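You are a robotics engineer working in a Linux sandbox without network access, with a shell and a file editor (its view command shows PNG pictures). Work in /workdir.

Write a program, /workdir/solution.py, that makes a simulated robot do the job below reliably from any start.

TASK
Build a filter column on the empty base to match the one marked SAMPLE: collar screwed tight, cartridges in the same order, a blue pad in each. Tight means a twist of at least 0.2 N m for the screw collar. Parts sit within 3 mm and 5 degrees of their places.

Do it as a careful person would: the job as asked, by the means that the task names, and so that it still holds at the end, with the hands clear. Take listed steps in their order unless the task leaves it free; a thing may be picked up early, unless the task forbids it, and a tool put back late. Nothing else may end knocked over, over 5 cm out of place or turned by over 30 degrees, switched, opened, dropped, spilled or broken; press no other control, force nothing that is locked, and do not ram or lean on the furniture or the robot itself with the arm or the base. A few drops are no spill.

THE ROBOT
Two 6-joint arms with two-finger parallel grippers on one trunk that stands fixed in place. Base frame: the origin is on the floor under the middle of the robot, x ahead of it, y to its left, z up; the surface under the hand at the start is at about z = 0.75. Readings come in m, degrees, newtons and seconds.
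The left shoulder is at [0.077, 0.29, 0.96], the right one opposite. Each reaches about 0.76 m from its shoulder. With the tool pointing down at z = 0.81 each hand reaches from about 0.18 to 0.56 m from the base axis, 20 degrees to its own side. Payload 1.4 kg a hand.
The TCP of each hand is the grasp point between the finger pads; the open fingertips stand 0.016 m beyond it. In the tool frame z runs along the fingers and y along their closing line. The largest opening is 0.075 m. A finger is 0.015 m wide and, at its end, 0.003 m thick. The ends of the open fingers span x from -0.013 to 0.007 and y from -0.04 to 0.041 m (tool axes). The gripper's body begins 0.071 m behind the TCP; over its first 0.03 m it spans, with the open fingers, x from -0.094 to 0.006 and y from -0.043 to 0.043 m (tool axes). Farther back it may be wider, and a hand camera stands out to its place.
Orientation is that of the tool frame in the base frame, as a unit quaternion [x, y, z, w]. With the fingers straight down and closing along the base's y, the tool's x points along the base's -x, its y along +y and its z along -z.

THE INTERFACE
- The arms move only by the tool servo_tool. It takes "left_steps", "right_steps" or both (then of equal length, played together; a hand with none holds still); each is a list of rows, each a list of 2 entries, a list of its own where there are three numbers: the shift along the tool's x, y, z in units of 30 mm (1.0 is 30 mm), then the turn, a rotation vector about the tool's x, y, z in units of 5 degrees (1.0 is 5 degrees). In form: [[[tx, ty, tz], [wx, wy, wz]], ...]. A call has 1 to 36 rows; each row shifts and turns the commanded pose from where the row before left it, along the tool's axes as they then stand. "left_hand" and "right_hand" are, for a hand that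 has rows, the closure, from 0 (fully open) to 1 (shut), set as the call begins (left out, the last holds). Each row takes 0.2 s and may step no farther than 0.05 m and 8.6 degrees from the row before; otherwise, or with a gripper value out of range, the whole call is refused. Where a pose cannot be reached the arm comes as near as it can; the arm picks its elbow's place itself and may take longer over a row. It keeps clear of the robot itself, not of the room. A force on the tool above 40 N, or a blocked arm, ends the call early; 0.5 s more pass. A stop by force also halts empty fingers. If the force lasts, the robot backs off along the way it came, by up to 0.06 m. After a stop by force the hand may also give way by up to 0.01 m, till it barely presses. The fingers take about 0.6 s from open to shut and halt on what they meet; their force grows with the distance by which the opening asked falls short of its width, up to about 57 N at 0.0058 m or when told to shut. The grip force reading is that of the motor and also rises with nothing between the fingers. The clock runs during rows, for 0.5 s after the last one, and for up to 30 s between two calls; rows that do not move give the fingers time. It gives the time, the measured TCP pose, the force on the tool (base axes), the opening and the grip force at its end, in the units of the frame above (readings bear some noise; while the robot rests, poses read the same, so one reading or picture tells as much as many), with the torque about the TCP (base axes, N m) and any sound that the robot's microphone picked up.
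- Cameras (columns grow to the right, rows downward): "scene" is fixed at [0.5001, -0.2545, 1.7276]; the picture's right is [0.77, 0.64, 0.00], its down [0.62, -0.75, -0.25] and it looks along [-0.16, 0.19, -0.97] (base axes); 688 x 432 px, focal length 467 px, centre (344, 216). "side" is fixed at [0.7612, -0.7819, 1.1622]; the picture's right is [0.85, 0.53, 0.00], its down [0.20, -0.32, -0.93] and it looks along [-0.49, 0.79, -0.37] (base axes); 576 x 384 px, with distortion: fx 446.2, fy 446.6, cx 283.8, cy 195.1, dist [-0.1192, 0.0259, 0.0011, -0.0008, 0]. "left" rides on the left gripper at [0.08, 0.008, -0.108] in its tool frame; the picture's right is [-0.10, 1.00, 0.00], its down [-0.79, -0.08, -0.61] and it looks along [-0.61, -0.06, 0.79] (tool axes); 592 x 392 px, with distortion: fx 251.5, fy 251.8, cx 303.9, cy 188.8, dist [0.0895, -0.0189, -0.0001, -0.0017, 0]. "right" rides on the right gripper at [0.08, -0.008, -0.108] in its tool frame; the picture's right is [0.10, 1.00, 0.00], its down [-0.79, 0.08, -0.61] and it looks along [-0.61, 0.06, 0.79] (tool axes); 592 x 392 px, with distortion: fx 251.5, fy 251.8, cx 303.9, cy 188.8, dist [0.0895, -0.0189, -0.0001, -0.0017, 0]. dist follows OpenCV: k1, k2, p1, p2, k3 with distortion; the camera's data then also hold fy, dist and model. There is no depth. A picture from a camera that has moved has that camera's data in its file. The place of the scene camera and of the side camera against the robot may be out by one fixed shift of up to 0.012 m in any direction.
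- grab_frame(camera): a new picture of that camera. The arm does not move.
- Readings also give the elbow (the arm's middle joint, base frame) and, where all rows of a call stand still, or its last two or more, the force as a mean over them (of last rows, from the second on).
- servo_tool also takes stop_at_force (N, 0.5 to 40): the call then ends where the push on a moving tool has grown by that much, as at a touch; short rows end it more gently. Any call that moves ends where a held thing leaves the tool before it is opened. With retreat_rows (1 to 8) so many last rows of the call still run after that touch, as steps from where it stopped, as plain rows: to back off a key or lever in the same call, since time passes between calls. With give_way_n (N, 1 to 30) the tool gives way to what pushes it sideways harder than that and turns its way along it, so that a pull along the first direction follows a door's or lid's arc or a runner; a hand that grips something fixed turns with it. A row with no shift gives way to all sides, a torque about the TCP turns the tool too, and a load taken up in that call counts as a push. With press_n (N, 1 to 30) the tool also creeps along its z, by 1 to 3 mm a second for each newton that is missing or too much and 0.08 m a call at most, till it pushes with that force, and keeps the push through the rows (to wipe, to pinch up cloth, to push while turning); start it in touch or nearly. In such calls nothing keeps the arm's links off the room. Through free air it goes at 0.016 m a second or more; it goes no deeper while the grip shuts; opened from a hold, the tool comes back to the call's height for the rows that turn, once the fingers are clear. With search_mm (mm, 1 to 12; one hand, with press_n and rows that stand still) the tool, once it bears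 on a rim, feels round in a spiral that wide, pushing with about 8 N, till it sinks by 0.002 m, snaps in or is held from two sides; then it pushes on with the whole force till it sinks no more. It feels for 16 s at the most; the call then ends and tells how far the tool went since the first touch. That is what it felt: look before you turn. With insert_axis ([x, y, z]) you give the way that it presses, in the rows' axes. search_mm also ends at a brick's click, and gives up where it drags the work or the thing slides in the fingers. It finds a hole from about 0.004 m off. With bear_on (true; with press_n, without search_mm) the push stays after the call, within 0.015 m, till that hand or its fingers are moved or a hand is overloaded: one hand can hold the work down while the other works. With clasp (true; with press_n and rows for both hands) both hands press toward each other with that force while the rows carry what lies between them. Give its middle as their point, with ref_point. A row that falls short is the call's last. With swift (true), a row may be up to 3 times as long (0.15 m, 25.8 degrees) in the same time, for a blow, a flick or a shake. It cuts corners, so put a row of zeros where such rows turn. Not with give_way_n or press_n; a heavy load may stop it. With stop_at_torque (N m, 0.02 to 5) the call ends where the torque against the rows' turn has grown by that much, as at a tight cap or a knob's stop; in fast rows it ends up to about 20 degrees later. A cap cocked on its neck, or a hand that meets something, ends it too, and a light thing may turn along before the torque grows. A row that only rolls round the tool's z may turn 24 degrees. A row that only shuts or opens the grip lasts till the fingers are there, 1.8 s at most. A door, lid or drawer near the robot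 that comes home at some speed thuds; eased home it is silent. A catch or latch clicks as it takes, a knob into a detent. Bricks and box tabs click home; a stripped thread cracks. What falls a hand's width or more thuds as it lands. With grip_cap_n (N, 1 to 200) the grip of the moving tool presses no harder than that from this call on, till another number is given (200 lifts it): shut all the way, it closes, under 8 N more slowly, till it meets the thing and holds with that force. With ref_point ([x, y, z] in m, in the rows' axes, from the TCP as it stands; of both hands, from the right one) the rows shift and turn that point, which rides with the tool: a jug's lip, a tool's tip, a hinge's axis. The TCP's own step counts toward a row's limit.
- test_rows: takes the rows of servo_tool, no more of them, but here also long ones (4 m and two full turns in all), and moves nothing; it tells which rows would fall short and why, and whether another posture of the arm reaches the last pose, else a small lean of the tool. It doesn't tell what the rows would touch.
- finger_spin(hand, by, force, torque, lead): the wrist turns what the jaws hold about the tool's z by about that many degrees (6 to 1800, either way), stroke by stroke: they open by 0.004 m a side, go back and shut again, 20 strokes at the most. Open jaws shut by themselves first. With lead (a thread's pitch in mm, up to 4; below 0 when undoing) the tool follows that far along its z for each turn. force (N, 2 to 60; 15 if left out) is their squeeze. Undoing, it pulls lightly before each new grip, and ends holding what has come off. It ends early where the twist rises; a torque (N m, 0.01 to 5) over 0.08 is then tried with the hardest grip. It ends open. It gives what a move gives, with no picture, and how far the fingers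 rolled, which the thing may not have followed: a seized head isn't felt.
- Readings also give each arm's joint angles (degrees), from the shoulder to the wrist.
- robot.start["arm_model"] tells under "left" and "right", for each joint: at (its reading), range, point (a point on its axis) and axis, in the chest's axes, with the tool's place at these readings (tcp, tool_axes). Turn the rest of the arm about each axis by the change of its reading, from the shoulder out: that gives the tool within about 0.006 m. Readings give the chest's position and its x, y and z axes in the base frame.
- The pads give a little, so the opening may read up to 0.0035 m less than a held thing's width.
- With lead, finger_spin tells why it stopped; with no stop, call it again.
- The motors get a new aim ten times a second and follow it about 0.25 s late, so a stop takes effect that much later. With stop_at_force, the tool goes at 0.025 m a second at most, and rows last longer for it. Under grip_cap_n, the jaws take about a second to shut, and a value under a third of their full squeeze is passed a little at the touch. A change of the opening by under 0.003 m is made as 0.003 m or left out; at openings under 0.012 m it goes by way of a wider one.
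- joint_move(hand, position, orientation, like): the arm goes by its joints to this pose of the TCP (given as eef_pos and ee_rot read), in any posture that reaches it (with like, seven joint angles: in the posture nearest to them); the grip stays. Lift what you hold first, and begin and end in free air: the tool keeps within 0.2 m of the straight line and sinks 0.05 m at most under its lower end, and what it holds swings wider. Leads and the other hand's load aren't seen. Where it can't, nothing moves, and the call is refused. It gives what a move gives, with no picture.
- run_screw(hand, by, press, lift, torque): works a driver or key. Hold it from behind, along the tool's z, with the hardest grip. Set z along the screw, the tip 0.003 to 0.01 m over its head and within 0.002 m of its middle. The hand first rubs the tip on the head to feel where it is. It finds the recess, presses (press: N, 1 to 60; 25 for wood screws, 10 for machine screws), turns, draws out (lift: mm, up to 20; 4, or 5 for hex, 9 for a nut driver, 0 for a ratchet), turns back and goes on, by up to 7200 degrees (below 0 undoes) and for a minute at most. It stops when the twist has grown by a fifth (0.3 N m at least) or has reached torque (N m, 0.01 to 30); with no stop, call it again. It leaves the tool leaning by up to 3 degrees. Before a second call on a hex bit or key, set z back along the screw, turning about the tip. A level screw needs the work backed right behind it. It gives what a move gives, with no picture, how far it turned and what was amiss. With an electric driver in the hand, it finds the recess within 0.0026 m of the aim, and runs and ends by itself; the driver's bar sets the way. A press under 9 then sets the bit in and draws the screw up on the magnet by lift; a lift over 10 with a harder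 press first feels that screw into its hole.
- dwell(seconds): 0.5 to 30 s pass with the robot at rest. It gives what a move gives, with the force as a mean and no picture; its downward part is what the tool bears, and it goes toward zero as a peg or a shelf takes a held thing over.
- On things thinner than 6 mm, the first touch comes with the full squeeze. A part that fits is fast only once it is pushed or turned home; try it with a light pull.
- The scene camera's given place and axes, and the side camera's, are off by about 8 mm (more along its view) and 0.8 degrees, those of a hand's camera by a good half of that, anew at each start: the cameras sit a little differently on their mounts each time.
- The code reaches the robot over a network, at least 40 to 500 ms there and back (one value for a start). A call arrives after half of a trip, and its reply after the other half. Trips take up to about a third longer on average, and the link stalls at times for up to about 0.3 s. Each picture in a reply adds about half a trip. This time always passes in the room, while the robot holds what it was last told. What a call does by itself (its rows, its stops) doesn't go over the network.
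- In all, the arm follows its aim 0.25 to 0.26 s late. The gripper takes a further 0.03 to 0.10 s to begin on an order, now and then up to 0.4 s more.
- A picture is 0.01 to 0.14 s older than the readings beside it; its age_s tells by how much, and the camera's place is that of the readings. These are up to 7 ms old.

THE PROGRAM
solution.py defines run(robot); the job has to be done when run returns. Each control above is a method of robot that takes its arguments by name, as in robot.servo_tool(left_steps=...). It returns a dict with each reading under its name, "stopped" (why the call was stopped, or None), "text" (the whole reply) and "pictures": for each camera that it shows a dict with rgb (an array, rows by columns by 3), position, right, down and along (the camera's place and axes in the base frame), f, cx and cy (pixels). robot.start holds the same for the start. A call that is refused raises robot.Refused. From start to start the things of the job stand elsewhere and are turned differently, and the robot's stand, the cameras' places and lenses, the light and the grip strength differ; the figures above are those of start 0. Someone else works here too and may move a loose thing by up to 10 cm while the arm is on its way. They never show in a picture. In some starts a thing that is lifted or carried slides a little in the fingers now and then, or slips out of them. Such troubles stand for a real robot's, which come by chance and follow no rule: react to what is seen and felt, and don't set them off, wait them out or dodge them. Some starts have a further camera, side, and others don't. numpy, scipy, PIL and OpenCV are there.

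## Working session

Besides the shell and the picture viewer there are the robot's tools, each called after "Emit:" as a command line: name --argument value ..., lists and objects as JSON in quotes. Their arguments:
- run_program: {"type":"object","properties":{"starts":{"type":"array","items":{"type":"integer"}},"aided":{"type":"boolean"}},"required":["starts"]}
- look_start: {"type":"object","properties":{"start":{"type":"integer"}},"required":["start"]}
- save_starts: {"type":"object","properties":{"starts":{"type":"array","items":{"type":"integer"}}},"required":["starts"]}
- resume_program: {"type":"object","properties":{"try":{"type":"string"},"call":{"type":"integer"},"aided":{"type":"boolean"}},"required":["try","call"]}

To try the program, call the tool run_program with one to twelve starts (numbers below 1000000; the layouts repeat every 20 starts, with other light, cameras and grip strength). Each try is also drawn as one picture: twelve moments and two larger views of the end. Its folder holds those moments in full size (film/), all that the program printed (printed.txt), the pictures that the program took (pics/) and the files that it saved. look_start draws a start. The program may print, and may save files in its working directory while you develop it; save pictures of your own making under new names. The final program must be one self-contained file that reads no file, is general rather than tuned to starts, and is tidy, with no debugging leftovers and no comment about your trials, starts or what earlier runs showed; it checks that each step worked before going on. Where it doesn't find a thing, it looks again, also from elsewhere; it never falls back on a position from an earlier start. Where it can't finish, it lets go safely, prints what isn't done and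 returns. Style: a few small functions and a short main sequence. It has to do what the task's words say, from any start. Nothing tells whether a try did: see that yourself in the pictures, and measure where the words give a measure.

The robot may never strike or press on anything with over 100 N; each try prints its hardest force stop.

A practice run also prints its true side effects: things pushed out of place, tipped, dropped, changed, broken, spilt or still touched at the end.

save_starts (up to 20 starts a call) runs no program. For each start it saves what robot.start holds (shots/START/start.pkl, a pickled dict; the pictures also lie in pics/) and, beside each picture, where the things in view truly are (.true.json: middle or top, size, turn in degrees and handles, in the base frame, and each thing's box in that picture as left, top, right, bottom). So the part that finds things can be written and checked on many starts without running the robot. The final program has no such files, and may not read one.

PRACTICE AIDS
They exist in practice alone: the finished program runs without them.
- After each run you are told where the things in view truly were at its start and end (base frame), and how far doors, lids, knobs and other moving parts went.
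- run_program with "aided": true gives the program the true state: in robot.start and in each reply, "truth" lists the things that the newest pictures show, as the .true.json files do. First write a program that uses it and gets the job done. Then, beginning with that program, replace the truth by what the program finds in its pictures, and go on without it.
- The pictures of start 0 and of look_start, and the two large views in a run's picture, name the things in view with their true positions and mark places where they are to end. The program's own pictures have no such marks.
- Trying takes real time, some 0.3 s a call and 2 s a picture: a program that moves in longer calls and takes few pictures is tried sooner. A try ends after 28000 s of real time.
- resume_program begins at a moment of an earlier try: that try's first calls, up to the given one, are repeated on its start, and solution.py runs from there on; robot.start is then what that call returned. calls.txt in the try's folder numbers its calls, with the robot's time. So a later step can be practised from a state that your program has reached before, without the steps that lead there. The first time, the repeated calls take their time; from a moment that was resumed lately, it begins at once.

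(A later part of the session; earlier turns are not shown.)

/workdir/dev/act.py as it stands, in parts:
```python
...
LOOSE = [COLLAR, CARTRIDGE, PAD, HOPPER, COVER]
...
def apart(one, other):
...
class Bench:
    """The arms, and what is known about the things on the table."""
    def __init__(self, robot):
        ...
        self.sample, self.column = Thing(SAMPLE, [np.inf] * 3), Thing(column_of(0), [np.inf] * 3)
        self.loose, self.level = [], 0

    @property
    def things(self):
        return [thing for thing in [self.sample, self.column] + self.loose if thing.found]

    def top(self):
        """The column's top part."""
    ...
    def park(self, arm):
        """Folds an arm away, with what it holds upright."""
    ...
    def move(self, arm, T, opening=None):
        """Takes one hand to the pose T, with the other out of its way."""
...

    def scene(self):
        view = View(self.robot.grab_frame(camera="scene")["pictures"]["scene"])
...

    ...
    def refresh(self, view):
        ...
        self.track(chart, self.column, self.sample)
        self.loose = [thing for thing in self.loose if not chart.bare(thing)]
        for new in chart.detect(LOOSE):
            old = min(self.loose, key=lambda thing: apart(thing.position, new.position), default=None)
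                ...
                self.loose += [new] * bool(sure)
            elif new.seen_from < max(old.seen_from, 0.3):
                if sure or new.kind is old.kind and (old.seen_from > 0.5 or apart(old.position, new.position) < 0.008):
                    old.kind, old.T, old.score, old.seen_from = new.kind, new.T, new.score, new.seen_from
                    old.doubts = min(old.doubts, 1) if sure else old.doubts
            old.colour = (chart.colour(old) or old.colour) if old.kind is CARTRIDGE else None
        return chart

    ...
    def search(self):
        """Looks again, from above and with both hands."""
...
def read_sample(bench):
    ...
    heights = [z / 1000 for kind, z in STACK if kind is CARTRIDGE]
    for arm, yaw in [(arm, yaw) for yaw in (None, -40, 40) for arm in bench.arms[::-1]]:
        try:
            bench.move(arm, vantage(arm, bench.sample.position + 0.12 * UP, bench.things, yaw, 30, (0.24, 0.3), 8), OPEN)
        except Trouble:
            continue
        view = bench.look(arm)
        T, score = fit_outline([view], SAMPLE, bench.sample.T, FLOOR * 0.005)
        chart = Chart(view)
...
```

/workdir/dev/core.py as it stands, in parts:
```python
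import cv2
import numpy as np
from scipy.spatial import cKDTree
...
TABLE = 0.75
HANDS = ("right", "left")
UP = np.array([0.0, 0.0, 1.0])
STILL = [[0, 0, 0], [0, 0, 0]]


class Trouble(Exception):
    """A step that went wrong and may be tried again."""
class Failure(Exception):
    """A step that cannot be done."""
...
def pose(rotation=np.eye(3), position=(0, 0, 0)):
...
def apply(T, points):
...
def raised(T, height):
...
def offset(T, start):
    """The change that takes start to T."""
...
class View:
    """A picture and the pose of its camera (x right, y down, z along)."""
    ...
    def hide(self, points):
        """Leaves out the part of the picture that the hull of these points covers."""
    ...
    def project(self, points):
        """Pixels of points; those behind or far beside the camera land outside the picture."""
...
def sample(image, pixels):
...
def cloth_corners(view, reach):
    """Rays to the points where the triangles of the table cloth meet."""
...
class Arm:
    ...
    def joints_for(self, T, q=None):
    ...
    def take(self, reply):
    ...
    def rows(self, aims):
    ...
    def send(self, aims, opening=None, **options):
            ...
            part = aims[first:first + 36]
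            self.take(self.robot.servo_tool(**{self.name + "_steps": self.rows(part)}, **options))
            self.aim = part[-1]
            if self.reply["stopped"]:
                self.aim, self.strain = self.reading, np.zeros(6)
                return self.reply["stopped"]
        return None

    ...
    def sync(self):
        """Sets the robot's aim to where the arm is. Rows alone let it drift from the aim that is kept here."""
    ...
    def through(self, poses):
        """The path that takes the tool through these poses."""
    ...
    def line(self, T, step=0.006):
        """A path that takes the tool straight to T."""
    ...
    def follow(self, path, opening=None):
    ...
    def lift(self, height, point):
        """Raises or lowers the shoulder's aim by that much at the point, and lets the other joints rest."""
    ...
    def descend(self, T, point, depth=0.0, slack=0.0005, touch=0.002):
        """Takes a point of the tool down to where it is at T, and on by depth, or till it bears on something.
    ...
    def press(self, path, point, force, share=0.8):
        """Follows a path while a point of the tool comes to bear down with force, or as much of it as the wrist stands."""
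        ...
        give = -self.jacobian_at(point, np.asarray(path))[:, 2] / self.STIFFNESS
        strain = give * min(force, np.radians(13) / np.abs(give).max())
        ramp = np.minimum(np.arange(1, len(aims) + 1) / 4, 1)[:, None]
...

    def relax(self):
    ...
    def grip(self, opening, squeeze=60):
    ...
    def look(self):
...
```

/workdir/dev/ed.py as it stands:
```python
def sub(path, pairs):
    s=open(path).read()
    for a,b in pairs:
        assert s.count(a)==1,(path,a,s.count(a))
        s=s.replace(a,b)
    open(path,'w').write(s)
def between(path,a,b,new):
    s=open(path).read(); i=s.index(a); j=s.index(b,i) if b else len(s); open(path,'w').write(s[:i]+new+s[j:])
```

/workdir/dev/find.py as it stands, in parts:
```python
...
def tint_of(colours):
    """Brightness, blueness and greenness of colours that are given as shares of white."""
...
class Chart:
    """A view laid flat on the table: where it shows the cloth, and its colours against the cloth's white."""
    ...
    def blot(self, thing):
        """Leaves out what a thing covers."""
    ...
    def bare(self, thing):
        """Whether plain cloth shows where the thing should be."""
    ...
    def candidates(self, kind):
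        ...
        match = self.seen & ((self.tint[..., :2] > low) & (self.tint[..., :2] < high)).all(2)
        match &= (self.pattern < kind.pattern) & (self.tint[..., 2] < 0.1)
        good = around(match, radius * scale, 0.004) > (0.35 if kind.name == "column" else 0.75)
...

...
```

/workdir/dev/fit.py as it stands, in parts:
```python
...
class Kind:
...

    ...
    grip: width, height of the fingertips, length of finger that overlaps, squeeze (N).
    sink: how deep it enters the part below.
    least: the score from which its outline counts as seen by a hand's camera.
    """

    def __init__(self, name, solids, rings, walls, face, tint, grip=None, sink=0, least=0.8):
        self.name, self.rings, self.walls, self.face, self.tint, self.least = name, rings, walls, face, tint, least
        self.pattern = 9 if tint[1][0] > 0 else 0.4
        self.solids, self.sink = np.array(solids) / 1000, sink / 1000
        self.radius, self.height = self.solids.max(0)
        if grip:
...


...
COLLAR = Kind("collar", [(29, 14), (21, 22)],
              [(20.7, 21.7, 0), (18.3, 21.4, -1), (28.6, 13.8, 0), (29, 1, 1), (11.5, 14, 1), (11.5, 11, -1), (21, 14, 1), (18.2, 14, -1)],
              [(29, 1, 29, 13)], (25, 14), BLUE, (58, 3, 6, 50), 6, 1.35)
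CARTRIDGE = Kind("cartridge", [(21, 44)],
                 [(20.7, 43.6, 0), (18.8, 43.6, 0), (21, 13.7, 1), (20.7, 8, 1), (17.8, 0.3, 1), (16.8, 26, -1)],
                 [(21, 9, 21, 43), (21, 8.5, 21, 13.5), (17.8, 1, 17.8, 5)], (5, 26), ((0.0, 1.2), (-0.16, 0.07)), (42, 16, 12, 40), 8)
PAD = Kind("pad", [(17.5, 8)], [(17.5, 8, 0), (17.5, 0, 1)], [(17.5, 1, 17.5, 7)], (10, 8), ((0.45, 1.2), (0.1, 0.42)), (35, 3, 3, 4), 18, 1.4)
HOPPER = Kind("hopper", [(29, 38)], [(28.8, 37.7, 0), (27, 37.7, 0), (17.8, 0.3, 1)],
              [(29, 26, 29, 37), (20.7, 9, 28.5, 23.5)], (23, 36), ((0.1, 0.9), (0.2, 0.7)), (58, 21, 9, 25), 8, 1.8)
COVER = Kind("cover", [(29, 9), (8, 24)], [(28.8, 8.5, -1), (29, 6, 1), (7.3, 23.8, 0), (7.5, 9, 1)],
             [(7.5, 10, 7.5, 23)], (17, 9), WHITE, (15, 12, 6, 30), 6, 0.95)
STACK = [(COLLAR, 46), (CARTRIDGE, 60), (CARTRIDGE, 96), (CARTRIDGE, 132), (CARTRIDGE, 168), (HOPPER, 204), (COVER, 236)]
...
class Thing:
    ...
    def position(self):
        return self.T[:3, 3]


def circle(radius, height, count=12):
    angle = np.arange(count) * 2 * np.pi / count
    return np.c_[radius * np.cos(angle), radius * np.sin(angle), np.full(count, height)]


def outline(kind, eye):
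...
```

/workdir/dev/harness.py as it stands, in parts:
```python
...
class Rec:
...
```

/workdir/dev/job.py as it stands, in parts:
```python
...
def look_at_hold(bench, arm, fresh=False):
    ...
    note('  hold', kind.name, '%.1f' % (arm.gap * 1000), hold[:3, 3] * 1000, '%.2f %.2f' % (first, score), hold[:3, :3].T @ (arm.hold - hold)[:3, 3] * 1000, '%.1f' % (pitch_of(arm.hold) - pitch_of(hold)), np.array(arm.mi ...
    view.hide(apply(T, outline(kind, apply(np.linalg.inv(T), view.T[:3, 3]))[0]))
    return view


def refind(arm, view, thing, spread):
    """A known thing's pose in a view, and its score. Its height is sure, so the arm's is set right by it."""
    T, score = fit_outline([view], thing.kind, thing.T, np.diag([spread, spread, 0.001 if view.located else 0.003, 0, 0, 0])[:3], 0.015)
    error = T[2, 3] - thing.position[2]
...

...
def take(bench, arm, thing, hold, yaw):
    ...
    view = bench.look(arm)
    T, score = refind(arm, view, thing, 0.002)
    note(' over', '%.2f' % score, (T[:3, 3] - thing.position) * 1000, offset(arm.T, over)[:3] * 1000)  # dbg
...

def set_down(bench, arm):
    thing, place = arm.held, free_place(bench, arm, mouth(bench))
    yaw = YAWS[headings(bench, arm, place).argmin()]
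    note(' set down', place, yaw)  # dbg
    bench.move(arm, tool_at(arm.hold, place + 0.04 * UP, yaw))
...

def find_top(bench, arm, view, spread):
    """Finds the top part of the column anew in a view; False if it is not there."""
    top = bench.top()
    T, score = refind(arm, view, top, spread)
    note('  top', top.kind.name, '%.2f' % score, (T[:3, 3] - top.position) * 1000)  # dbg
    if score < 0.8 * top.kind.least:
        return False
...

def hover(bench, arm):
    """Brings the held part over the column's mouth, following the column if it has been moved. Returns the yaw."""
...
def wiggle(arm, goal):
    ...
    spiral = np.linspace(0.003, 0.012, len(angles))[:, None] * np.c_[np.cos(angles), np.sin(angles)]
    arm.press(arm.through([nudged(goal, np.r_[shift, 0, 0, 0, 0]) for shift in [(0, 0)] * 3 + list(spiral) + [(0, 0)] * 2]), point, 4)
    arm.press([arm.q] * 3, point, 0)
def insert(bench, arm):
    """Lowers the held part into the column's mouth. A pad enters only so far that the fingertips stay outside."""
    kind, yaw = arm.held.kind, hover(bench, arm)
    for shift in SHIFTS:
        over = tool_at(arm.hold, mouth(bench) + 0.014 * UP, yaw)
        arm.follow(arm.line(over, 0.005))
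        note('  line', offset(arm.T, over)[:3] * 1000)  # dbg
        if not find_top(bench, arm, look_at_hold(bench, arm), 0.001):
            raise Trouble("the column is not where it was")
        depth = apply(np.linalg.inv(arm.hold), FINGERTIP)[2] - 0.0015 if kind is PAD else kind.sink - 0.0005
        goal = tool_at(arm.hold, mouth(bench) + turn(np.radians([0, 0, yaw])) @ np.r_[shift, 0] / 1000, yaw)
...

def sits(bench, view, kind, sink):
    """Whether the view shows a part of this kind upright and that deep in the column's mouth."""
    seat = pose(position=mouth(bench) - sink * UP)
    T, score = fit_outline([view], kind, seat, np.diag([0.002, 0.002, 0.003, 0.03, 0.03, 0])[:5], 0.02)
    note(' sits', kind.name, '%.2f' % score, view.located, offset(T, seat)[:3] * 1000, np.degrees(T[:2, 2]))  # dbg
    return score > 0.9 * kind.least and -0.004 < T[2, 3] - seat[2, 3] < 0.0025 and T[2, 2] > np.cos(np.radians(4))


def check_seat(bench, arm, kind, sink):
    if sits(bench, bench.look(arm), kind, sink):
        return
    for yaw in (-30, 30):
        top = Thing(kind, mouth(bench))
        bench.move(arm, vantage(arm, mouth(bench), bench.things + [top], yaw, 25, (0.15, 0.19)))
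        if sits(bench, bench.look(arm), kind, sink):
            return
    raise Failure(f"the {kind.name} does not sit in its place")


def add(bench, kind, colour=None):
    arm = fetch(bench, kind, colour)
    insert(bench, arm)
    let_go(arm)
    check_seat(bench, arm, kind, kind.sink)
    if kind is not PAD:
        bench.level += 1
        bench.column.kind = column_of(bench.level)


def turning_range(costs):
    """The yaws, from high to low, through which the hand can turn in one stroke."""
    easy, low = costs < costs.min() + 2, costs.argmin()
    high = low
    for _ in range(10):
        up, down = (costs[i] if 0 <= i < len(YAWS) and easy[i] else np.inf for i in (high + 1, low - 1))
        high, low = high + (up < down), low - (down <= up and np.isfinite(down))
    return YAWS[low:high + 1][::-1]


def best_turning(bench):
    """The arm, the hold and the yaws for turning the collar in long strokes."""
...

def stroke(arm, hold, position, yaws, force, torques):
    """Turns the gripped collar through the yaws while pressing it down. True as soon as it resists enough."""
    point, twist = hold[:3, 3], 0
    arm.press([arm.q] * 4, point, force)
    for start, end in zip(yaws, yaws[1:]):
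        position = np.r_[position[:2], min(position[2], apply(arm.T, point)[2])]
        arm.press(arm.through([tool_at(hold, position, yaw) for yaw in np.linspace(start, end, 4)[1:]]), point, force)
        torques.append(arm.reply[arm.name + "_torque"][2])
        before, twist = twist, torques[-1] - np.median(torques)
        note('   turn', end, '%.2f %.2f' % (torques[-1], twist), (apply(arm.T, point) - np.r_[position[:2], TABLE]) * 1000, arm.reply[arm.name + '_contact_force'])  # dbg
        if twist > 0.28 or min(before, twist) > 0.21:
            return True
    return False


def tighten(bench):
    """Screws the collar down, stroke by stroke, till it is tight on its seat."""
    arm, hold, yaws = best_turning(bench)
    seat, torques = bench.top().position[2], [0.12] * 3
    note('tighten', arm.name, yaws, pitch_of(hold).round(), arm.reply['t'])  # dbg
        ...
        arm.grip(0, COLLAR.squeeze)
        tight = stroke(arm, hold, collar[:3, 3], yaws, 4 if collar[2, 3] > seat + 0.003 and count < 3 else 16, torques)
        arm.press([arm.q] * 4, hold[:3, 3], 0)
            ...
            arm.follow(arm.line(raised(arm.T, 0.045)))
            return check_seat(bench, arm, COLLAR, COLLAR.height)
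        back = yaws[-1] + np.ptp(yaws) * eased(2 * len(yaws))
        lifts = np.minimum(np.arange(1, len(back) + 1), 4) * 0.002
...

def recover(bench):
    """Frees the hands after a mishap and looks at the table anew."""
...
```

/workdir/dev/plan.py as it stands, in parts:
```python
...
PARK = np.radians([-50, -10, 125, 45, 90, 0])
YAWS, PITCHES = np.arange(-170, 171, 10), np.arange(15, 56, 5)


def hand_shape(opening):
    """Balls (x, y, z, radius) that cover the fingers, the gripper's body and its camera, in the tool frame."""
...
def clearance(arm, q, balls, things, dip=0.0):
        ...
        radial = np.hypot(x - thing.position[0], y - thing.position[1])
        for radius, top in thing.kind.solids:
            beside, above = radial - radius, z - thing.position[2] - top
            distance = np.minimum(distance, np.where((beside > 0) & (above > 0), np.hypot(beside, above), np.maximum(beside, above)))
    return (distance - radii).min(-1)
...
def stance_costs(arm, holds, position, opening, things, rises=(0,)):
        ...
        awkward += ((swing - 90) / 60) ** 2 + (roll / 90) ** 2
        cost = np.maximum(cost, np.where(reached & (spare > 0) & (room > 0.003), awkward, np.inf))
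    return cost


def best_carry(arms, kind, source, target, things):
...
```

```bash
cd /workdir/dev; cat > t_sits.py <<'E'
from kv import *
import re,sys
KS={k.name:k for k in LOOSE}
def seatfit(v,kind,seat):
    T,s=fit_outline([v],kind,seat,np.diag([0.002,0.002,0.003,0.03,0.03,0])[:5],0.02); return T,s
res={}
for run in sys.argv[1:]:
    K={k['call']:k for k in views(run)}
    for l in open(f'/workdir/runs/{run}/notes.txt'):
        m=re.match(r'\[(\d+)\]\s+sits (\w+)',l)
        if not m: continue
        k=K[int(m[1])]; kind=KS[m[2]]; lv=k['level']; col=k['column']; v=k['v']
        if kind is COLLAR and lv: continue
        mouth=col+column_of(lv).height*UP
        T,s=seatfit(v,kind,pose(position=mouth-kind.sink*UP)); res.setdefault((kind.name,'there'),[]).append(s/kind.least)
        nxt={'collar':[CARTRIDGE],'cartridge':[PAD],'pad':[CARTRIDGE if lv<5 else HOPPER],'hopper':[COVER],'cover':[]}[kind.name]
        mouth=col+column_of(lv+(kind is not PAD)).height*UP
        for n in nxt:
            T,s=seatfit(v,n,pose(position=mouth-n.sink*UP)); res.setdefault((n.name,'absent'),[]).append(s/n.least)
for k in sorted(res): print(k,np.sort(res[k]).round(2)[[0,1,len(res[k])//2,-2,-1]],len(res[k]))
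E
time python3 t_sits.py 023_start{60,74,55,52,41,43} 022_start42; grep -h -E 'turn |tighten|stroke' ../runs/023_start52/notes.txt | tail -12 | cut -c1-100
```

```text
('cartridge', 'absent') [0.49 0.54 0.68 0.99 1.01] 28
('cartridge', 'there') [1.07 1.13 1.57 2.24 2.44] 28
('collar', 'there') [1.24 1.39 1.54 1.61 1.67] 7
('cover', 'absent') [1.49 1.65 1.87 1.96 2.17] 7
('cover', 'there') [1.78 2.09 2.11 2.28 2.37] 5
('hopper', 'absent') [0.22 0.26 0.35 0.5  0.52] 7
('hopper', 'there') [1.11 1.19 1.22 1.28 1.34] 7
('pad', 'absent') [0.28 0.34 0.66 0.98 1.04] 28
('pad', 'there') [1.07 1.07 1.19 1.3  1.33] 28
[179]   stroke 1.37 [-0.06 -0.37 45.86]
[188]    turn 60 0.16 0.03 [-4.2  -1.99 42.1 ] [5.2, -0.2, 15.0]
[189]    turn 50 0.14 0.01 [-3.94 -2.   41.98] [4.8, 0.2, 15.7]
[190]    turn 40 0.17 0.04 [-4.54 -2.45 41.65] [5.3, 0.5, 14.2]
[191]    turn 30 0.13 0.00 [-4.45 -2.33 41.68] [4.8, 1.5, 14.5]
[192]    turn 20 0.13 0.00 [-4.27 -2.38 41.69] [5.5, 1.5, 14.3]
[193]    turn 10 0.09 -0.04 [-4.39 -2.42 40.47] [-6.7, -3.6, 17.4]
[194]    turn 0 0.26 0.13 [-3.95 -2.45 40.61] [-7.4, -4.6, 18.3]
[195]    turn -10 0.31 0.18 [-3.51 -2.73 40.7 ] [-6.8, -4.5, 18.7]
[196]    turn -20 0.39 0.26 [-3.1  -2.22 40.69] [-8.1, -6.5, 18.8]
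[201]   stroke 1.31 [-0.01 -0.1  45.26]
[208]    turn 60 1.00 0.87 [-5.11 -4.42 41.01] [6.0, -2.4, 15.9]
real	0m10.423s
user	0m9.867s
sys	0m0.938s
```

```bash
cd /workdir/dev; mkdir -p bak023 && cp *.py bak023/ && python3 - <<'E'
from ed import *
sub('core.py',[('STILL = [[0, 0, 0], [0, 0, 0]]\n',''),
 ('np.radians(13) / np.abs(give).max()','np.radians(11) / np.abs(give).max()'),
 ('''            self.take(self.robot.servo_tool(**{self.name + "_steps": self.rows(part)}, **options))
''','''            try:
                self.take(self.robot.servo_tool(**{self.name + "_steps": self.rows(part)}, **options))
            except self.robot.Refused as refusal:
                return str(refusal)
''')])
sub('fit.py',[('[(28.8, 8.5, -1), (29, 6, 1), (7.3, 23.8, 0), (7.5, 9, 1)]','[(28.8, 8.5, -1), (29, 6, 1), (7.3, 23.8, 0), (7.5, 9, 1)]'),
('''        return self.T[:3, 3]


def circle''','''        return self.T[:3, 3]

    def hulls(self, margin=0.003):
        """Sets of points whose hulls together cover the thing."""
        return [apply(self.T, np.vstack([circle(radius + margin, z) for z in (max(top - 0.05, 0), top)])) for radius, top in self.kind.solids]


def circle''')])
sub('find.py',[('''        for radius, top in thing.kind.solids:
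            corners = apply(thing.T, np.vstack([circle(radius + 0.003, z) for z in (max(top - 0.05, 0), top)]))
''','''        for corners in thing.hulls():
''')])
sub('plan.py',[('''YAWS, PITCHES = np.arange(-170, 171, 10), np.arange(15, 56, 5)
''','''YAWS, PITCHES = np.arange(-170, 171, 10), np.arange(15, 56, 5)
# Points on the hand camera's line of sight to the fingertips, in the tool frame.
SIGHT = np.linspace([0.02, 0, -0.005, 0], [0.065, 0, -0.08, 0], 5)
'''),
('''        cost = np.maximum(cost, np.where(reached & (spare > 0) & (room > 0.003), awkward, np.inf))
    return cost
''','''        cost = np.maximum(cost, np.where(reached & (spare > 0) & (room > 0.003), awkward, np.inf))
    q = arm.joints_for(pose(position=0.015 * UP) @ T, q)[0]
    return cost + 4 * np.clip(1 - clearance(arm, q, SIGHT, things, dip=0.03) / 0.015, 0, 1)
''')])
sub('act.py',[('''        self.loose, self.level = [], 0
''','''        self.loose, self.placed, self.level = [], None, 0
'''),
('''        return [thing for thing in [self.sample, self.column] + self.loose if thing.found]''','''        return [thing for thing in [self.sample, self.column, self.placed] + self.loose if thing and thing.found]'''),
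('''    def scene(self):''','''    def views_of(self, point, yaws, *stance):
        """Views of a point with either hand's camera, one after the other."""
        for yaw in yaws:
            for arm in self.arms if point[1] < 0.1 else self.arms[::-1]:
                try:
                    T = vantage(arm, point, self.things, yaw, *stance)
                except Trouble:
                    continue
                self.move(arm, T, OPEN)
                yield self.look(arm)

    def scene(self):'''),
('''            elif new.seen_from < max(old.seen_from, 0.3):
                if sure or new.kind is old.kind and (old.seen_from > 0.5 or apart(old.position, new.position) < 0.008):
                    old.kind, old.T, old.score, old.seen_from = new.kind, new.T, new.score, new.seen_from
                    old.doubts = min(old.doubts, 1) if sure else old.doubts
''','''            elif new.kind is old.kind:
                old.score = max(old.score, new.score)
                if new.seen_from < max(old.seen_from, 0.3) and (sure or old.seen_from > 0.5 or apart(old.position, new.position) < 0.008):
                    old.T, old.seen_from, old.doubts = new.T, new.seen_from, min(old.doubts, 1) if sure else old.doubts
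            elif sure and new.seen_from < 0.5 and (new.score > old.score or old.seen_from > 0.5 or old.doubts):
                old.kind, old.T, old.score, old.seen_from, old.doubts = new.kind, new.T, new.score, new.seen_from, 0
'''),
('''    for arm, yaw in [(arm, yaw) for yaw in (None, -40, 40) for arm in bench.arms[::-1]]:
        try:
            bench.move(arm, vantage(arm, bench.sample.position + 0.12 * UP, bench.things, yaw, 30, (0.24, 0.3), 8), OPEN)
        except Trouble:
            continue
        view = bench.look(arm)
''','''    if not (bench.sample.found and bench.column.found):
        raise Trouble("the sample or the empty base is not in sight")
    for view in bench.views_of(bench.sample.position + 0.12 * UP, (None, -40, 40), 30, (0.24, 0.3), 8):
''')])
E
cat > t_tint.py <<'E'
from kv import *
import re,sys
KS={k.name:k for k in LOOSE}
res={}
def tint(v,kind,seat,white):
    r,h=np.array(kind.face)/1000
    pts=apply(seat,circle(r,h if kind is not PAD else 0.005,24)); px=v.project(pts); ok=sample(v.shown,px)>0.5
    t=tint_of(sample(v.rgb,px)[ok]/white)
    return np.median(t[:,1]) if ok.any() else np.nan
for run in sys.argv[1:]:
    V=views(run); K={k['call']:k for k in V}; W={}
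    for k in V[:14]:
        if k['hand'] and k['v'].located: W[k['hand']]=np.median(Chart(k['v']).white,(0,1))
    for l in open(f'/workdir/runs/{run}/notes.txt'):
        m=re.match(r'\[(\d+)\]\s+sits (\w+)',l)
        if not m: continue
        k=K[int(m[1])]; kind=KS[m[2]]; lv=k['level']; col=k['column']; v=k['v']
        if kind is COLLAR and lv: continue
        for nm,w in (('white',W[k['hand']]),('raw',np.full(3,200.))):
            mouth=col+column_of(lv).height*UP
            res.setdefault((nm,kind.name,'there'),[]).append(tint(v,kind,pose(position=mouth-kind.sink*UP),w))
            nxt={'collar':[CARTRIDGE],'cartridge':[PAD],'pad':[CARTRIDGE if lv<5 else HOPPER],'hopper':[COVER],'cover':[]}[kind.name]
            mouth=col+column_of(lv+(kind is not PAD)).height*UP
            for n in nxt: res.setdefault((nm,n.name,'absent'),[]).append(tint(v,n,pose(position=mouth-n.sink*UP),w))
for k in sorted(res): print(k,np.sort(res[k]).round(2)[[0,1,len(res[k])//2,-2,-1]],len(res[k]))
E
time python3 t_tint.py 023_start{60,74,55,52,41,43} 022_start42
```

```text
('raw', 'cartridge', 'absent') [-0.1  -0.09 -0.04  0.33  0.41] 28
('raw', 'cartridge', 'there') [-0.13 -0.13 -0.06 -0.    0.  ] 28
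('raw', 'collar', 'there') [0.34 0.35 0.37 0.39 0.4 ] 7
('raw', 'cover', 'absent') [0.4  0.42 0.43 0.44 0.45] 7
('raw', 'cover', 'there') [-0.    0.    0.    0.01  0.01] 5
('raw', 'hopper', 'absent') [-0.07 -0.07 -0.03  0.01  0.06] 7
('raw', 'hopper', 'there') [0.4  0.4  0.43 0.44 0.44] 7
('raw', 'pad', 'absent') [-0.13 -0.11 -0.07 -0.01 -0.01] 28
('raw', 'pad', 'there') [0.12 0.12 0.19 0.22 0.22] 28
('white', 'cartridge', 'absent') [-0.03 -0.03  0.    0.39  0.47] 28
('white', 'cartridge', 'there') [-0.07 -0.06 -0.01  0.03  0.03] 28
('white', 'collar', 'there') [0.37 0.41 0.43 0.43 0.45] 7
('white', 'cover', 'absent') [0.43 0.45 0.48 0.5  0.51] 7
('white', 'cover', 'there') [0.04 0.05 0.05 0.06 0.07] 5
('white', 'hopper', 'absent') [-0.02 -0.02  0.01  0.04  0.1 ] 7
('white', 'hopper', 'there') [0.43 0.43 0.46 0.5  0.5 ] 7
('white', 'pad', 'absent') [-0.06 -0.06 -0.01  0.02  0.03] 28
('white', 'pad', 'there') [0.16 0.16 0.24 0.26 0.27] 28
real	0m7.685s
user	0m7.089s
sys	0m0.750s
```

```bash
cd /workdir/dev; cat > /tmp/t4.py <<'E'
import sys; sys.path.insert(0,'/workdir/dev')
from kv import *
import glob
out=[]
for p in sorted(glob.glob('/workdir/shots/*/start.pkl')):
    s=pickle.load(open(p,'rb'))
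    for h in HANDS:
        v=View(s['pictures'][h]); v.corners=cloth_corners(v,.7)
        if len(v.corners)<10: continue
        w=np.median(Chart(v).white,(0,1)); out.append(((w[2]-w[0])/w.sum(),w.mean()))
o=np.array(out); print(len(o),np.percentile(o[:,0],[0,5,50,95,100]).round(3),np.percentile(o[:,1],[0,5,50,95,100]).round())
E
python3 /tmp/t4.py
```

```text
88 [-0.095 -0.063 -0.047 -0.024 -0.002] [151. 160. 190. 211. 220.]
```

```bash
cd /workdir/dev; python3 - <<'E'
from ed import *
sub('job.py',[
('''    view.hide(apply(T, outline(kind, apply(np.linalg.inv(T), view.T[:3, 3]))[0]))
    return view
''','''    view.hide(apply(T, np.vstack([outline(kind, apply(np.linalg.inv(T), view.T[:3, 3]))[0], circle(kind.mate, 0)])))
    return view
'''),
('''def refind(arm, view, thing, spread):
    """A known thing's pose in a view, and its score. Its height is sure, so the arm's is set right by it."""
''','''def refind(bench, arm, view, thing, spread):
    """A known thing's pose in a view, and its score. Its height is sure, so the arm's is set right by it."""
    for other in bench.loose:
        ahead = apply(np.linalg.inv(view.T), np.array([other.position, thing.position]))[:, 2]
        if apart(other.position, thing.position) > 0.02 and 0.04 < ahead[0] < ahead[1]:
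            view.hide(np.vstack(other.hulls()))
'''),
('refind(arm, view, thing, 0.002)','refind(bench, arm, view, thing, 0.002)'),
('refind(arm, view, top, spread)','refind(bench, arm, view, top, spread)'),
('def find_top(bench, arm, view, spread):','def find_top(bench, arm, view, spread, share=0.8):'),
('if score < 0.8 * top.kind.least:','if score < share * top.kind.least:'),
('look_at_hold(bench, arm), 0.001):','look_at_hold(bench, arm), 0.001, 0.6):'),
('''def set_down(bench, arm):
''','''def set_down(bench, arm):
    """Stands the held part on a free place on the table."""
    bench.placed = None
'''),
('''    kind, yaw = arm.held.kind, hover(bench, arm)
''','''    kind, yaw = arm.held.kind, hover(bench, arm)
    bench.placed = arm.held
'''),
('''        depth = apply(np.linalg.inv(arm.hold), FINGERTIP)''','''        arm.held.T = seat(bench, kind.sink)
        depth = apply(np.linalg.inv(arm.hold), FINGERTIP)'''),
('''def hover(bench, arm):''','''def seat(bench, sink):
    return pose(position=mouth(bench) - sink * UP)


def hover(bench, arm):'''),
])
sub('job.py',[('''    bench.placed = arm.held
    for shift''','''    for shift'''),('''        arm.held.T = seat(bench, kind.sink)
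''','''        bench.placed, arm.held.T = arm.held, seat(bench, kind.sink)
''')])
between('job.py','def sits(','def turning_range','''def sits(bench, view, kind, sink):
    """Whether the view shows a part of this kind upright and that deep in the column's mouth."""
    T, score = fit_outline([view], kind, seat(bench, sink), np.diag([0.002, 0.002, 0.003, 0.03, 0.03, 0])[:5], 0.02)
    face = view.project(apply(T, circle(kind.face[0] / 1000, (kind.face[1] - 2) / 1000, 24)))
    blue = np.median(tint_of(sample(view.rgb, face) / 200)[:, 1])
    coloured = blue > 0.04 if kind.blue else blue < 0.2
    note(' sits', kind.name, '%.2f %.2f' % (score, blue), view.located, offset(T, seat(bench, sink))[:3] * 1000, np.degrees(T[:2, 2]))  # dbg
    return coloured and score > 0.9 * kind.least and -0.004 < T[2, 3] - seat(bench, sink)[2, 3] < 0.0025 and T[2, 2] > np.cos(np.radians(4))


def seated(bench, kind, sink, arm=None):
    """Whether a part sits in its place, as seen from where the arm is or else from up to three other places."""
    if arm and sits(bench, bench.look(arm), kind, sink):
        return True
    return any(sits(bench, view, kind, sink) for view in islice(bench.views_of(mouth(bench), (0, -40, 40), 25, (0.15, 0.19)), 3))


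def poke(bench):
    """Pushes a pad that has caught in the cartridge's mouth down with the fingertips. True if it sits then."""
    _, arm, hold, yaw = best_carry(bench.arms, PAD, mouth(bench), mouth(bench), [bench.sample] + bench.loose)
    bench.move(arm, tool_at(hold, mouth(bench) + 0.035 * UP, yaw), 0.012)
    if not find_top(bench, arm, bench.look(arm), 0.003, 0.6):
        raise Trouble("the column is not where it was")
    goal = tool_at(hold, mouth(bench), yaw)
    arm.follow(arm.line(raised(goal, 0.016)))
    arm.descend(goal, hold[:3, 3], 0.012, 0.0015, 0.006)
    arm.relax()
    arm.follow(arm.line(raised(arm.T, 0.05)))
    return seated(bench, PAD, PAD.sink, arm)


def add(bench, kind, colour=None):
    """Sets a part on the column, or a pad into it. What an earlier try left there is kept if it sits, else taken anew."""
    if not (bench.placed and (seated(bench, kind, kind.sink) or kind is PAD and poke(bench))):
        if bench.placed and kind is not PAD:
            bench.placed.T, bench.placed.doubts = seat(bench, kind.sink / 2), 1
            bench.loose.append(bench.placed)
        bench.placed = None
        arm = fetch(bench, kind, colour)
        insert(bench, arm)
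        let_go(arm)
        if not seated(bench, kind, kind.sink, arm):
            raise Trouble(f"the {kind.name} does not sit in its place")
    bench.placed = None
    if kind is not PAD:
        bench.level += 1
        bench.column.kind = column_of(bench.level)


''')
between('job.py','def stroke(','def tighten','''def stroke(arm, hold, position, yaws, force, torques):
    """Turns the gripped collar through the yaws while pressing it down. True as soon as it resists enough."""
    point, yaw = hold[:3, 3], yaws[0]
    arm.press([arm.q] * 4, point, force)
    while yaw > yaws[-1]:
        start, yaw = yaw, max(yaws[-1], yaw - (10 if torques[-1] - np.median(torques) < 0.1 else 4))
        position = np.r_[position[:2], min(position[2], apply(arm.T, point)[2])]
        arm.press(arm.through([tool_at(hold, position, between) for between in np.linspace(start, yaw, 4)[1:]]), point, force)
        torques.append(arm.reply[arm.name + "_torque"][2])
        twists = np.array(torques[-2:]) - np.median(torques)
        note('   turn', yaw, '%.2f %.2f' % (torques[-1], twists[-1]), (apply(arm.T, point) - np.r_[position[:2], TABLE]) * 1000, arm.reply[arm.name + '_contact_force'])  # dbg
        if twists[-1] > 0.3 or twists.min() > 0.25:
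            return True
    return False


''')
sub('job.py',[('''    seat, torques = bench.top().position[2], [0.12] * 3''','''    home, torques = bench.top().position[2], [0.12] * 9'''),
('collar[2, 3] > seat + 0.003','collar[2, 3] > home + 0.003'),
('''            return check_seat(bench, arm, COLLAR, COLLAR.height)
''','''            if not seated(bench, COLLAR, COLLAR.height, arm):
                raise Trouble("the collar is stiff but not down on its seat")
            return
''')])
between('job.py','def recover(',None,'''def free_hands(bench):
    """Takes both hands out of whatever they are in, and puts down what they hold."""
    for arm in bench.arms:
        arm.relax()
        if not (arm.held and in_fingers(arm)):
            arm.held = None
            arm.grip(max(arm.gap + 0.012, 0.04))
        if np.abs(arm.q - PARK).max() > 0.15:
            arm.lift(0.04, FINGERTIP)
        arm.sync()
        if arm.held:
            set_down(bench, arm)


def withdraw(bench):
    free_hands(bench)
    for arm in bench.arms:
        bench.park(arm)


def persist(bench, step, *arguments):
    """Does a step. After a mishap it frees the hands, looks at the table anew and starts the step over."""
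    for attempt in range(6):
        try:
            if attempt:
                free_hands(bench)
                bench.search()
            return step(bench, *arguments)
        except Trouble as trouble:
            note('TROUBLE', trouble)  # dbg
            print(f"Mishap: {trouble}.")
    raise Failure("there were too many mishaps")


def experiment(robot):
    bench, steps = Bench(robot), [("the whole column",)]
    try:
        persist(bench, Bench.survey)
        steps = [("setting the collar", add, COLLAR), ("tightening the collar", tighten)]
        for colour in persist(bench, read_sample):
            steps += [(f"the {colour} cartridge", add, CARTRIDGE, colour), ("its pad", add, PAD)]
        steps += [("the hopper", add, HOPPER), ("the cover", add, COVER)]
        while steps:
            persist(bench, *steps[0][1:])
            steps.pop(0)
        print("The column is built.")
    except Failure as failure:
        note('FAILURE', failure)  # dbg
        print(f"Stopped, because {failure}. Not done: {', '.join(step[0] for step in steps)}.")
    with suppress(Failure):
        persist(bench, withdraw)
    note('done', bench.arms[0].reply['t'])  # dbg
''')
sub('core.py',[('import cv2\n','from contextlib import suppress\nfrom itertools import islice\n\nimport cv2\n')])
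sub('fit.py',[('''        self.pattern = 9 if tint[1][0] > 0 else 0.4
''','''        self.blue = tint[1][0] > 0
'''),
('''    sink: how deep it enters the part below.
''','''    foot: the radius of its underside, and how deep that enters the part below.
'''),
('grip=None, sink=0, least=0.8):','grip=None, foot=(0, 0), least=0.8):'),
('''        self.solids, self.sink = np.array(solids) / 1000, sink / 1000
''','''        self.solids, (self.foot, self.sink) = np.array(solids) / 1000, np.array(foot) / 1000
'''),
('(58, 3, 6, 50), 6, 1.35)','(58, 3, 6, 50), (29, 6), 1.35)'),
('(42, 16, 12, 40), 8)','(42, 16, 12, 40), (17.8, 8))'),
('(35, 3, 3, 4), 18, 1.4)','(35, 3, 3, 4), (17.5, 18), 1.4)'),
('(58, 21, 9, 25), 8, 1.8)','(58, 21, 9, 25), (17.8, 8), 1.8)'),
('(15, 12, 6, 30), 6, 0.95)','(15, 12, 6, 30), (26.5, 6), 0.95)')])
sub('find.py',[('(self.pattern < kind.pattern)','(kind.blue | (self.pattern < 0.4))')])
sub('job.py',[('circle(kind.mate, 0)','circle(kind.foot, 0)')])
E
./mk.sh core.py fit.py find.py plan.py act.py harness.py job.py; python3 names.py ../solution.py; cat t_plan.py | head -30
```

```text
undefined set() unused ['run']
from plan import *
import pickle,sys,os,time
os.chdir('/workdir'); sys.path.append('/workdir'); from truth import truth
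K={k.name:k for k in (COLLAR,CARTRIDGE,PAD,HOPPER,COVER)}
def world(s):
    class R: start=pickle.load(open(f'/workdir/shots/{s}/start.pkl','rb'))
    cal=Calibration(); arms=[Arm(R,h,cal) for h in HANDS]; things=[]
    for t in truth(s%20):
        n=t['name']; k=n.split()[-1]
        kind=SAMPLE if 'sample' in n else column_of(0) if k=='base' else K.get(k)
        if kind: things.append(Thing(kind,[*t['centre'][:2],TABLE])); things[-1].colour=n.split()[0]
    return arms,things
if __name__=='__main__':
  for s in range(20):
    arms,things=world(s); col=[t for t in things if t.colour=='column'][0]; out=''; t0=time.time()
    steps=[('screw',50,1)]+sum([[(c,60+36*i,2+i),('strainer',102+36*i,2+i)] for i,c in enumerate(('quartz','carbon','porcelain','granite'))],[])+[('filling',204,6),('dust',236,7)]
    for name,z,n in steps:
        c=[(best_carry(arms,t.kind,t.position,col.position+z/1000*UP,things),t) for t in things if t.colour==name]
        (cost,a,h,y),t=min(c,key=lambda e:e[0][0]); things.remove(t); col.kind=column_of(n)
        out+=f' {name[:2]}:{a.name[0]}{np.degrees(np.arctan2(-h[0,2],-h[2,2])):.0f}/{cost:.0f}'
    print(s,out,flush=True)
```

```bash
cd /workdir/dev; python3 - <<'E'
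from ed import *
sub('job.py',[('''        bench.placed, arm.held.T = arm.held, seat(bench, kind.sink)
''',''),
('''        insert(bench, arm)
        let_go(arm)
''','''        insert(bench, arm)
        bench.placed, arm.held.T = arm.held, seat(bench, kind.sink)
        let_go(arm)
'''),
('''        if not (arm.held and in_fingers(arm)):
            arm.held = None
''','''        if not (arm.held and in_fingers(arm)):
            if arm.held and apart(apply(arm.T, arm.hold[:3, 3]), mouth(bench)) < 0.04:
                bench.placed, arm.held.T = arm.held, seat(bench, arm.held.kind.sink)
            arm.held = None
''')])
sub('act.py',[('''        self.loose = [thing for thing in self.loose if not chart.bare(thing)]
''','''        if self.placed:
            chart.blot(self.placed)
        self.loose = [thing for thing in self.loose if not chart.bare(thing)]
''')])
E
./mk.sh core.py fit.py find.py plan.py act.py harness.py job.py; python3 names.py ../solution.py; time python3 t_plan.py
```

```text
undefined set() unused ['run']
0  sc:r20/0 qu:r25/1 st:r25/1 ca:r25/1 st:r30/1 po:r30/1 st:r45/2 gr:r35/1 st:r40/4 fi:r40/1 du:r45/2
1  sc:r30/1 qu:r35/1 st:r35/1 ca:r35/1 st:r35/1 po:r40/1 st:r45/2 gr:r45/2 st:l45/3 fi:r45/2 du:r50/2
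2  sc:r20/0 qu:r20/0 st:r20/0 ca:r25/1 st:r25/1 po:r25/1 st:r30/1 gr:r30/1 st:r15/inf fi:r35/1 du:r40/2
3  sc:r20/0 qu:r25/1 st:r25/1 ca:r25/1 st:r30/1 po:r30/1 st:r40/2 gr:r35/1 st:r40/2 fi:r40/1 du:r40/2
4  sc:r20/0 qu:r25/1 st:r25/1 ca:r25/1 st:l45/3 po:r30/1 st:l45/3 gr:r35/1 st:l50/5 fi:r40/1 du:r40/2
5  sc:r15/0 qu:r20/1 st:r20/0 ca:r20/1 st:r30/1 po:r25/1 st:l35/2 gr:r30/1 st:l40/5 fi:r35/1 du:r40/1
6  sc:r25/1 qu:r30/1 st:r30/1 ca:r30/1 st:r35/1 po:r35/1 st:l45/4 gr:r40/1 st:l50/9 fi:r45/2 du:r45/2
7  sc:r15/0 qu:r20/0 st:r20/0 ca:r20/0 st:r25/1 po:r25/1 st:r35/1 gr:r30/1 st:r50/9 fi:r40/2 du:r35/1
8  sc:r25/1 qu:r25/1 st:r30/1 ca:r30/1 st:r30/1 po:r35/1 st:r35/1 gr:r35/1 st:r40/1 fi:r40/1 du:r45/2
9  sc:r15/0 qu:r15/0 st:r15/0 ca:r15/0 st:r20/0 po:r20/0 st:r30/1 gr:r25/1 st:r45/2 fi:r35/1 du:r35/1
10  sc:r20/0 qu:r25/1 st:r25/1 ca:r25/1 st:r30/1 po:r30/1 st:l35/2 gr:r35/1 st:l45/3 fi:r45/2 du:r40/2
11  sc:r20/0 qu:r20/0 st:r25/1 ca:r25/1 st:r30/1 po:r30/1 st:r45/2 gr:r30/1 st:r15/inf fi:r35/1 du:r40/1
12  sc:r30/1 qu:r35/1 st:r35/1 ca:r35/1 st:r45/3 po:r40/1 st:r50/7 gr:r45/2 st:r15/inf fi:r50/2 du:r50/2
13  sc:r15/0 qu:r20/0 st:r20/0 ca:r20/0 st:r25/1 po:r25/1 st:r45/2 gr:r30/1 st:r15/inf fi:r35/1 du:r40/1
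14  sc:r45/2 qu:r45/2 st:r45/2 ca:r50/2 st:l40/2 po:l45/3 st:l45/3 gr:r55/4 st:l45/3 fi:l50/3 du:l50/4
15  sc:r35/1 qu:r40/1 st:r40/1 ca:r40/1 st:r45/2 po:r45/2 st:r45/2 gr:r50/3 st:r50/4 fi:r55/3 du:r55/8
16  sc:r15/0 qu:r15/0 st:r15/0 ca:r15/0 st:r20/0 po:r15/0 st:r35/1 gr:r20/0 st:r35/5 fi:r25/1 du:r30/1
17  sc:r30/1 qu:r35/1 st:r35/1 ca:r35/1 st:r35/1 po:r40/1 st:r40/1 gr:r45/2 st:r50/4 fi:r55/3 du:r50/2
18  sc:r15/0 qu:r20/0 st:r30/1 ca:r20/0 st:r35/1 po:r25/1 st:r45/2 gr:r30/1 st:l50/5 fi:r35/1 du:r35/1
19  sc:r15/0 qu:r15/0 st:r20/0 ca:r20/0 st:r20/1 po:r25/1 st:r40/1 gr:r25/1 st:r45/4 fi:r35/1 du:r35/1
real	2m26.957s
user	2m23.581s
sys	0m1.295s
```

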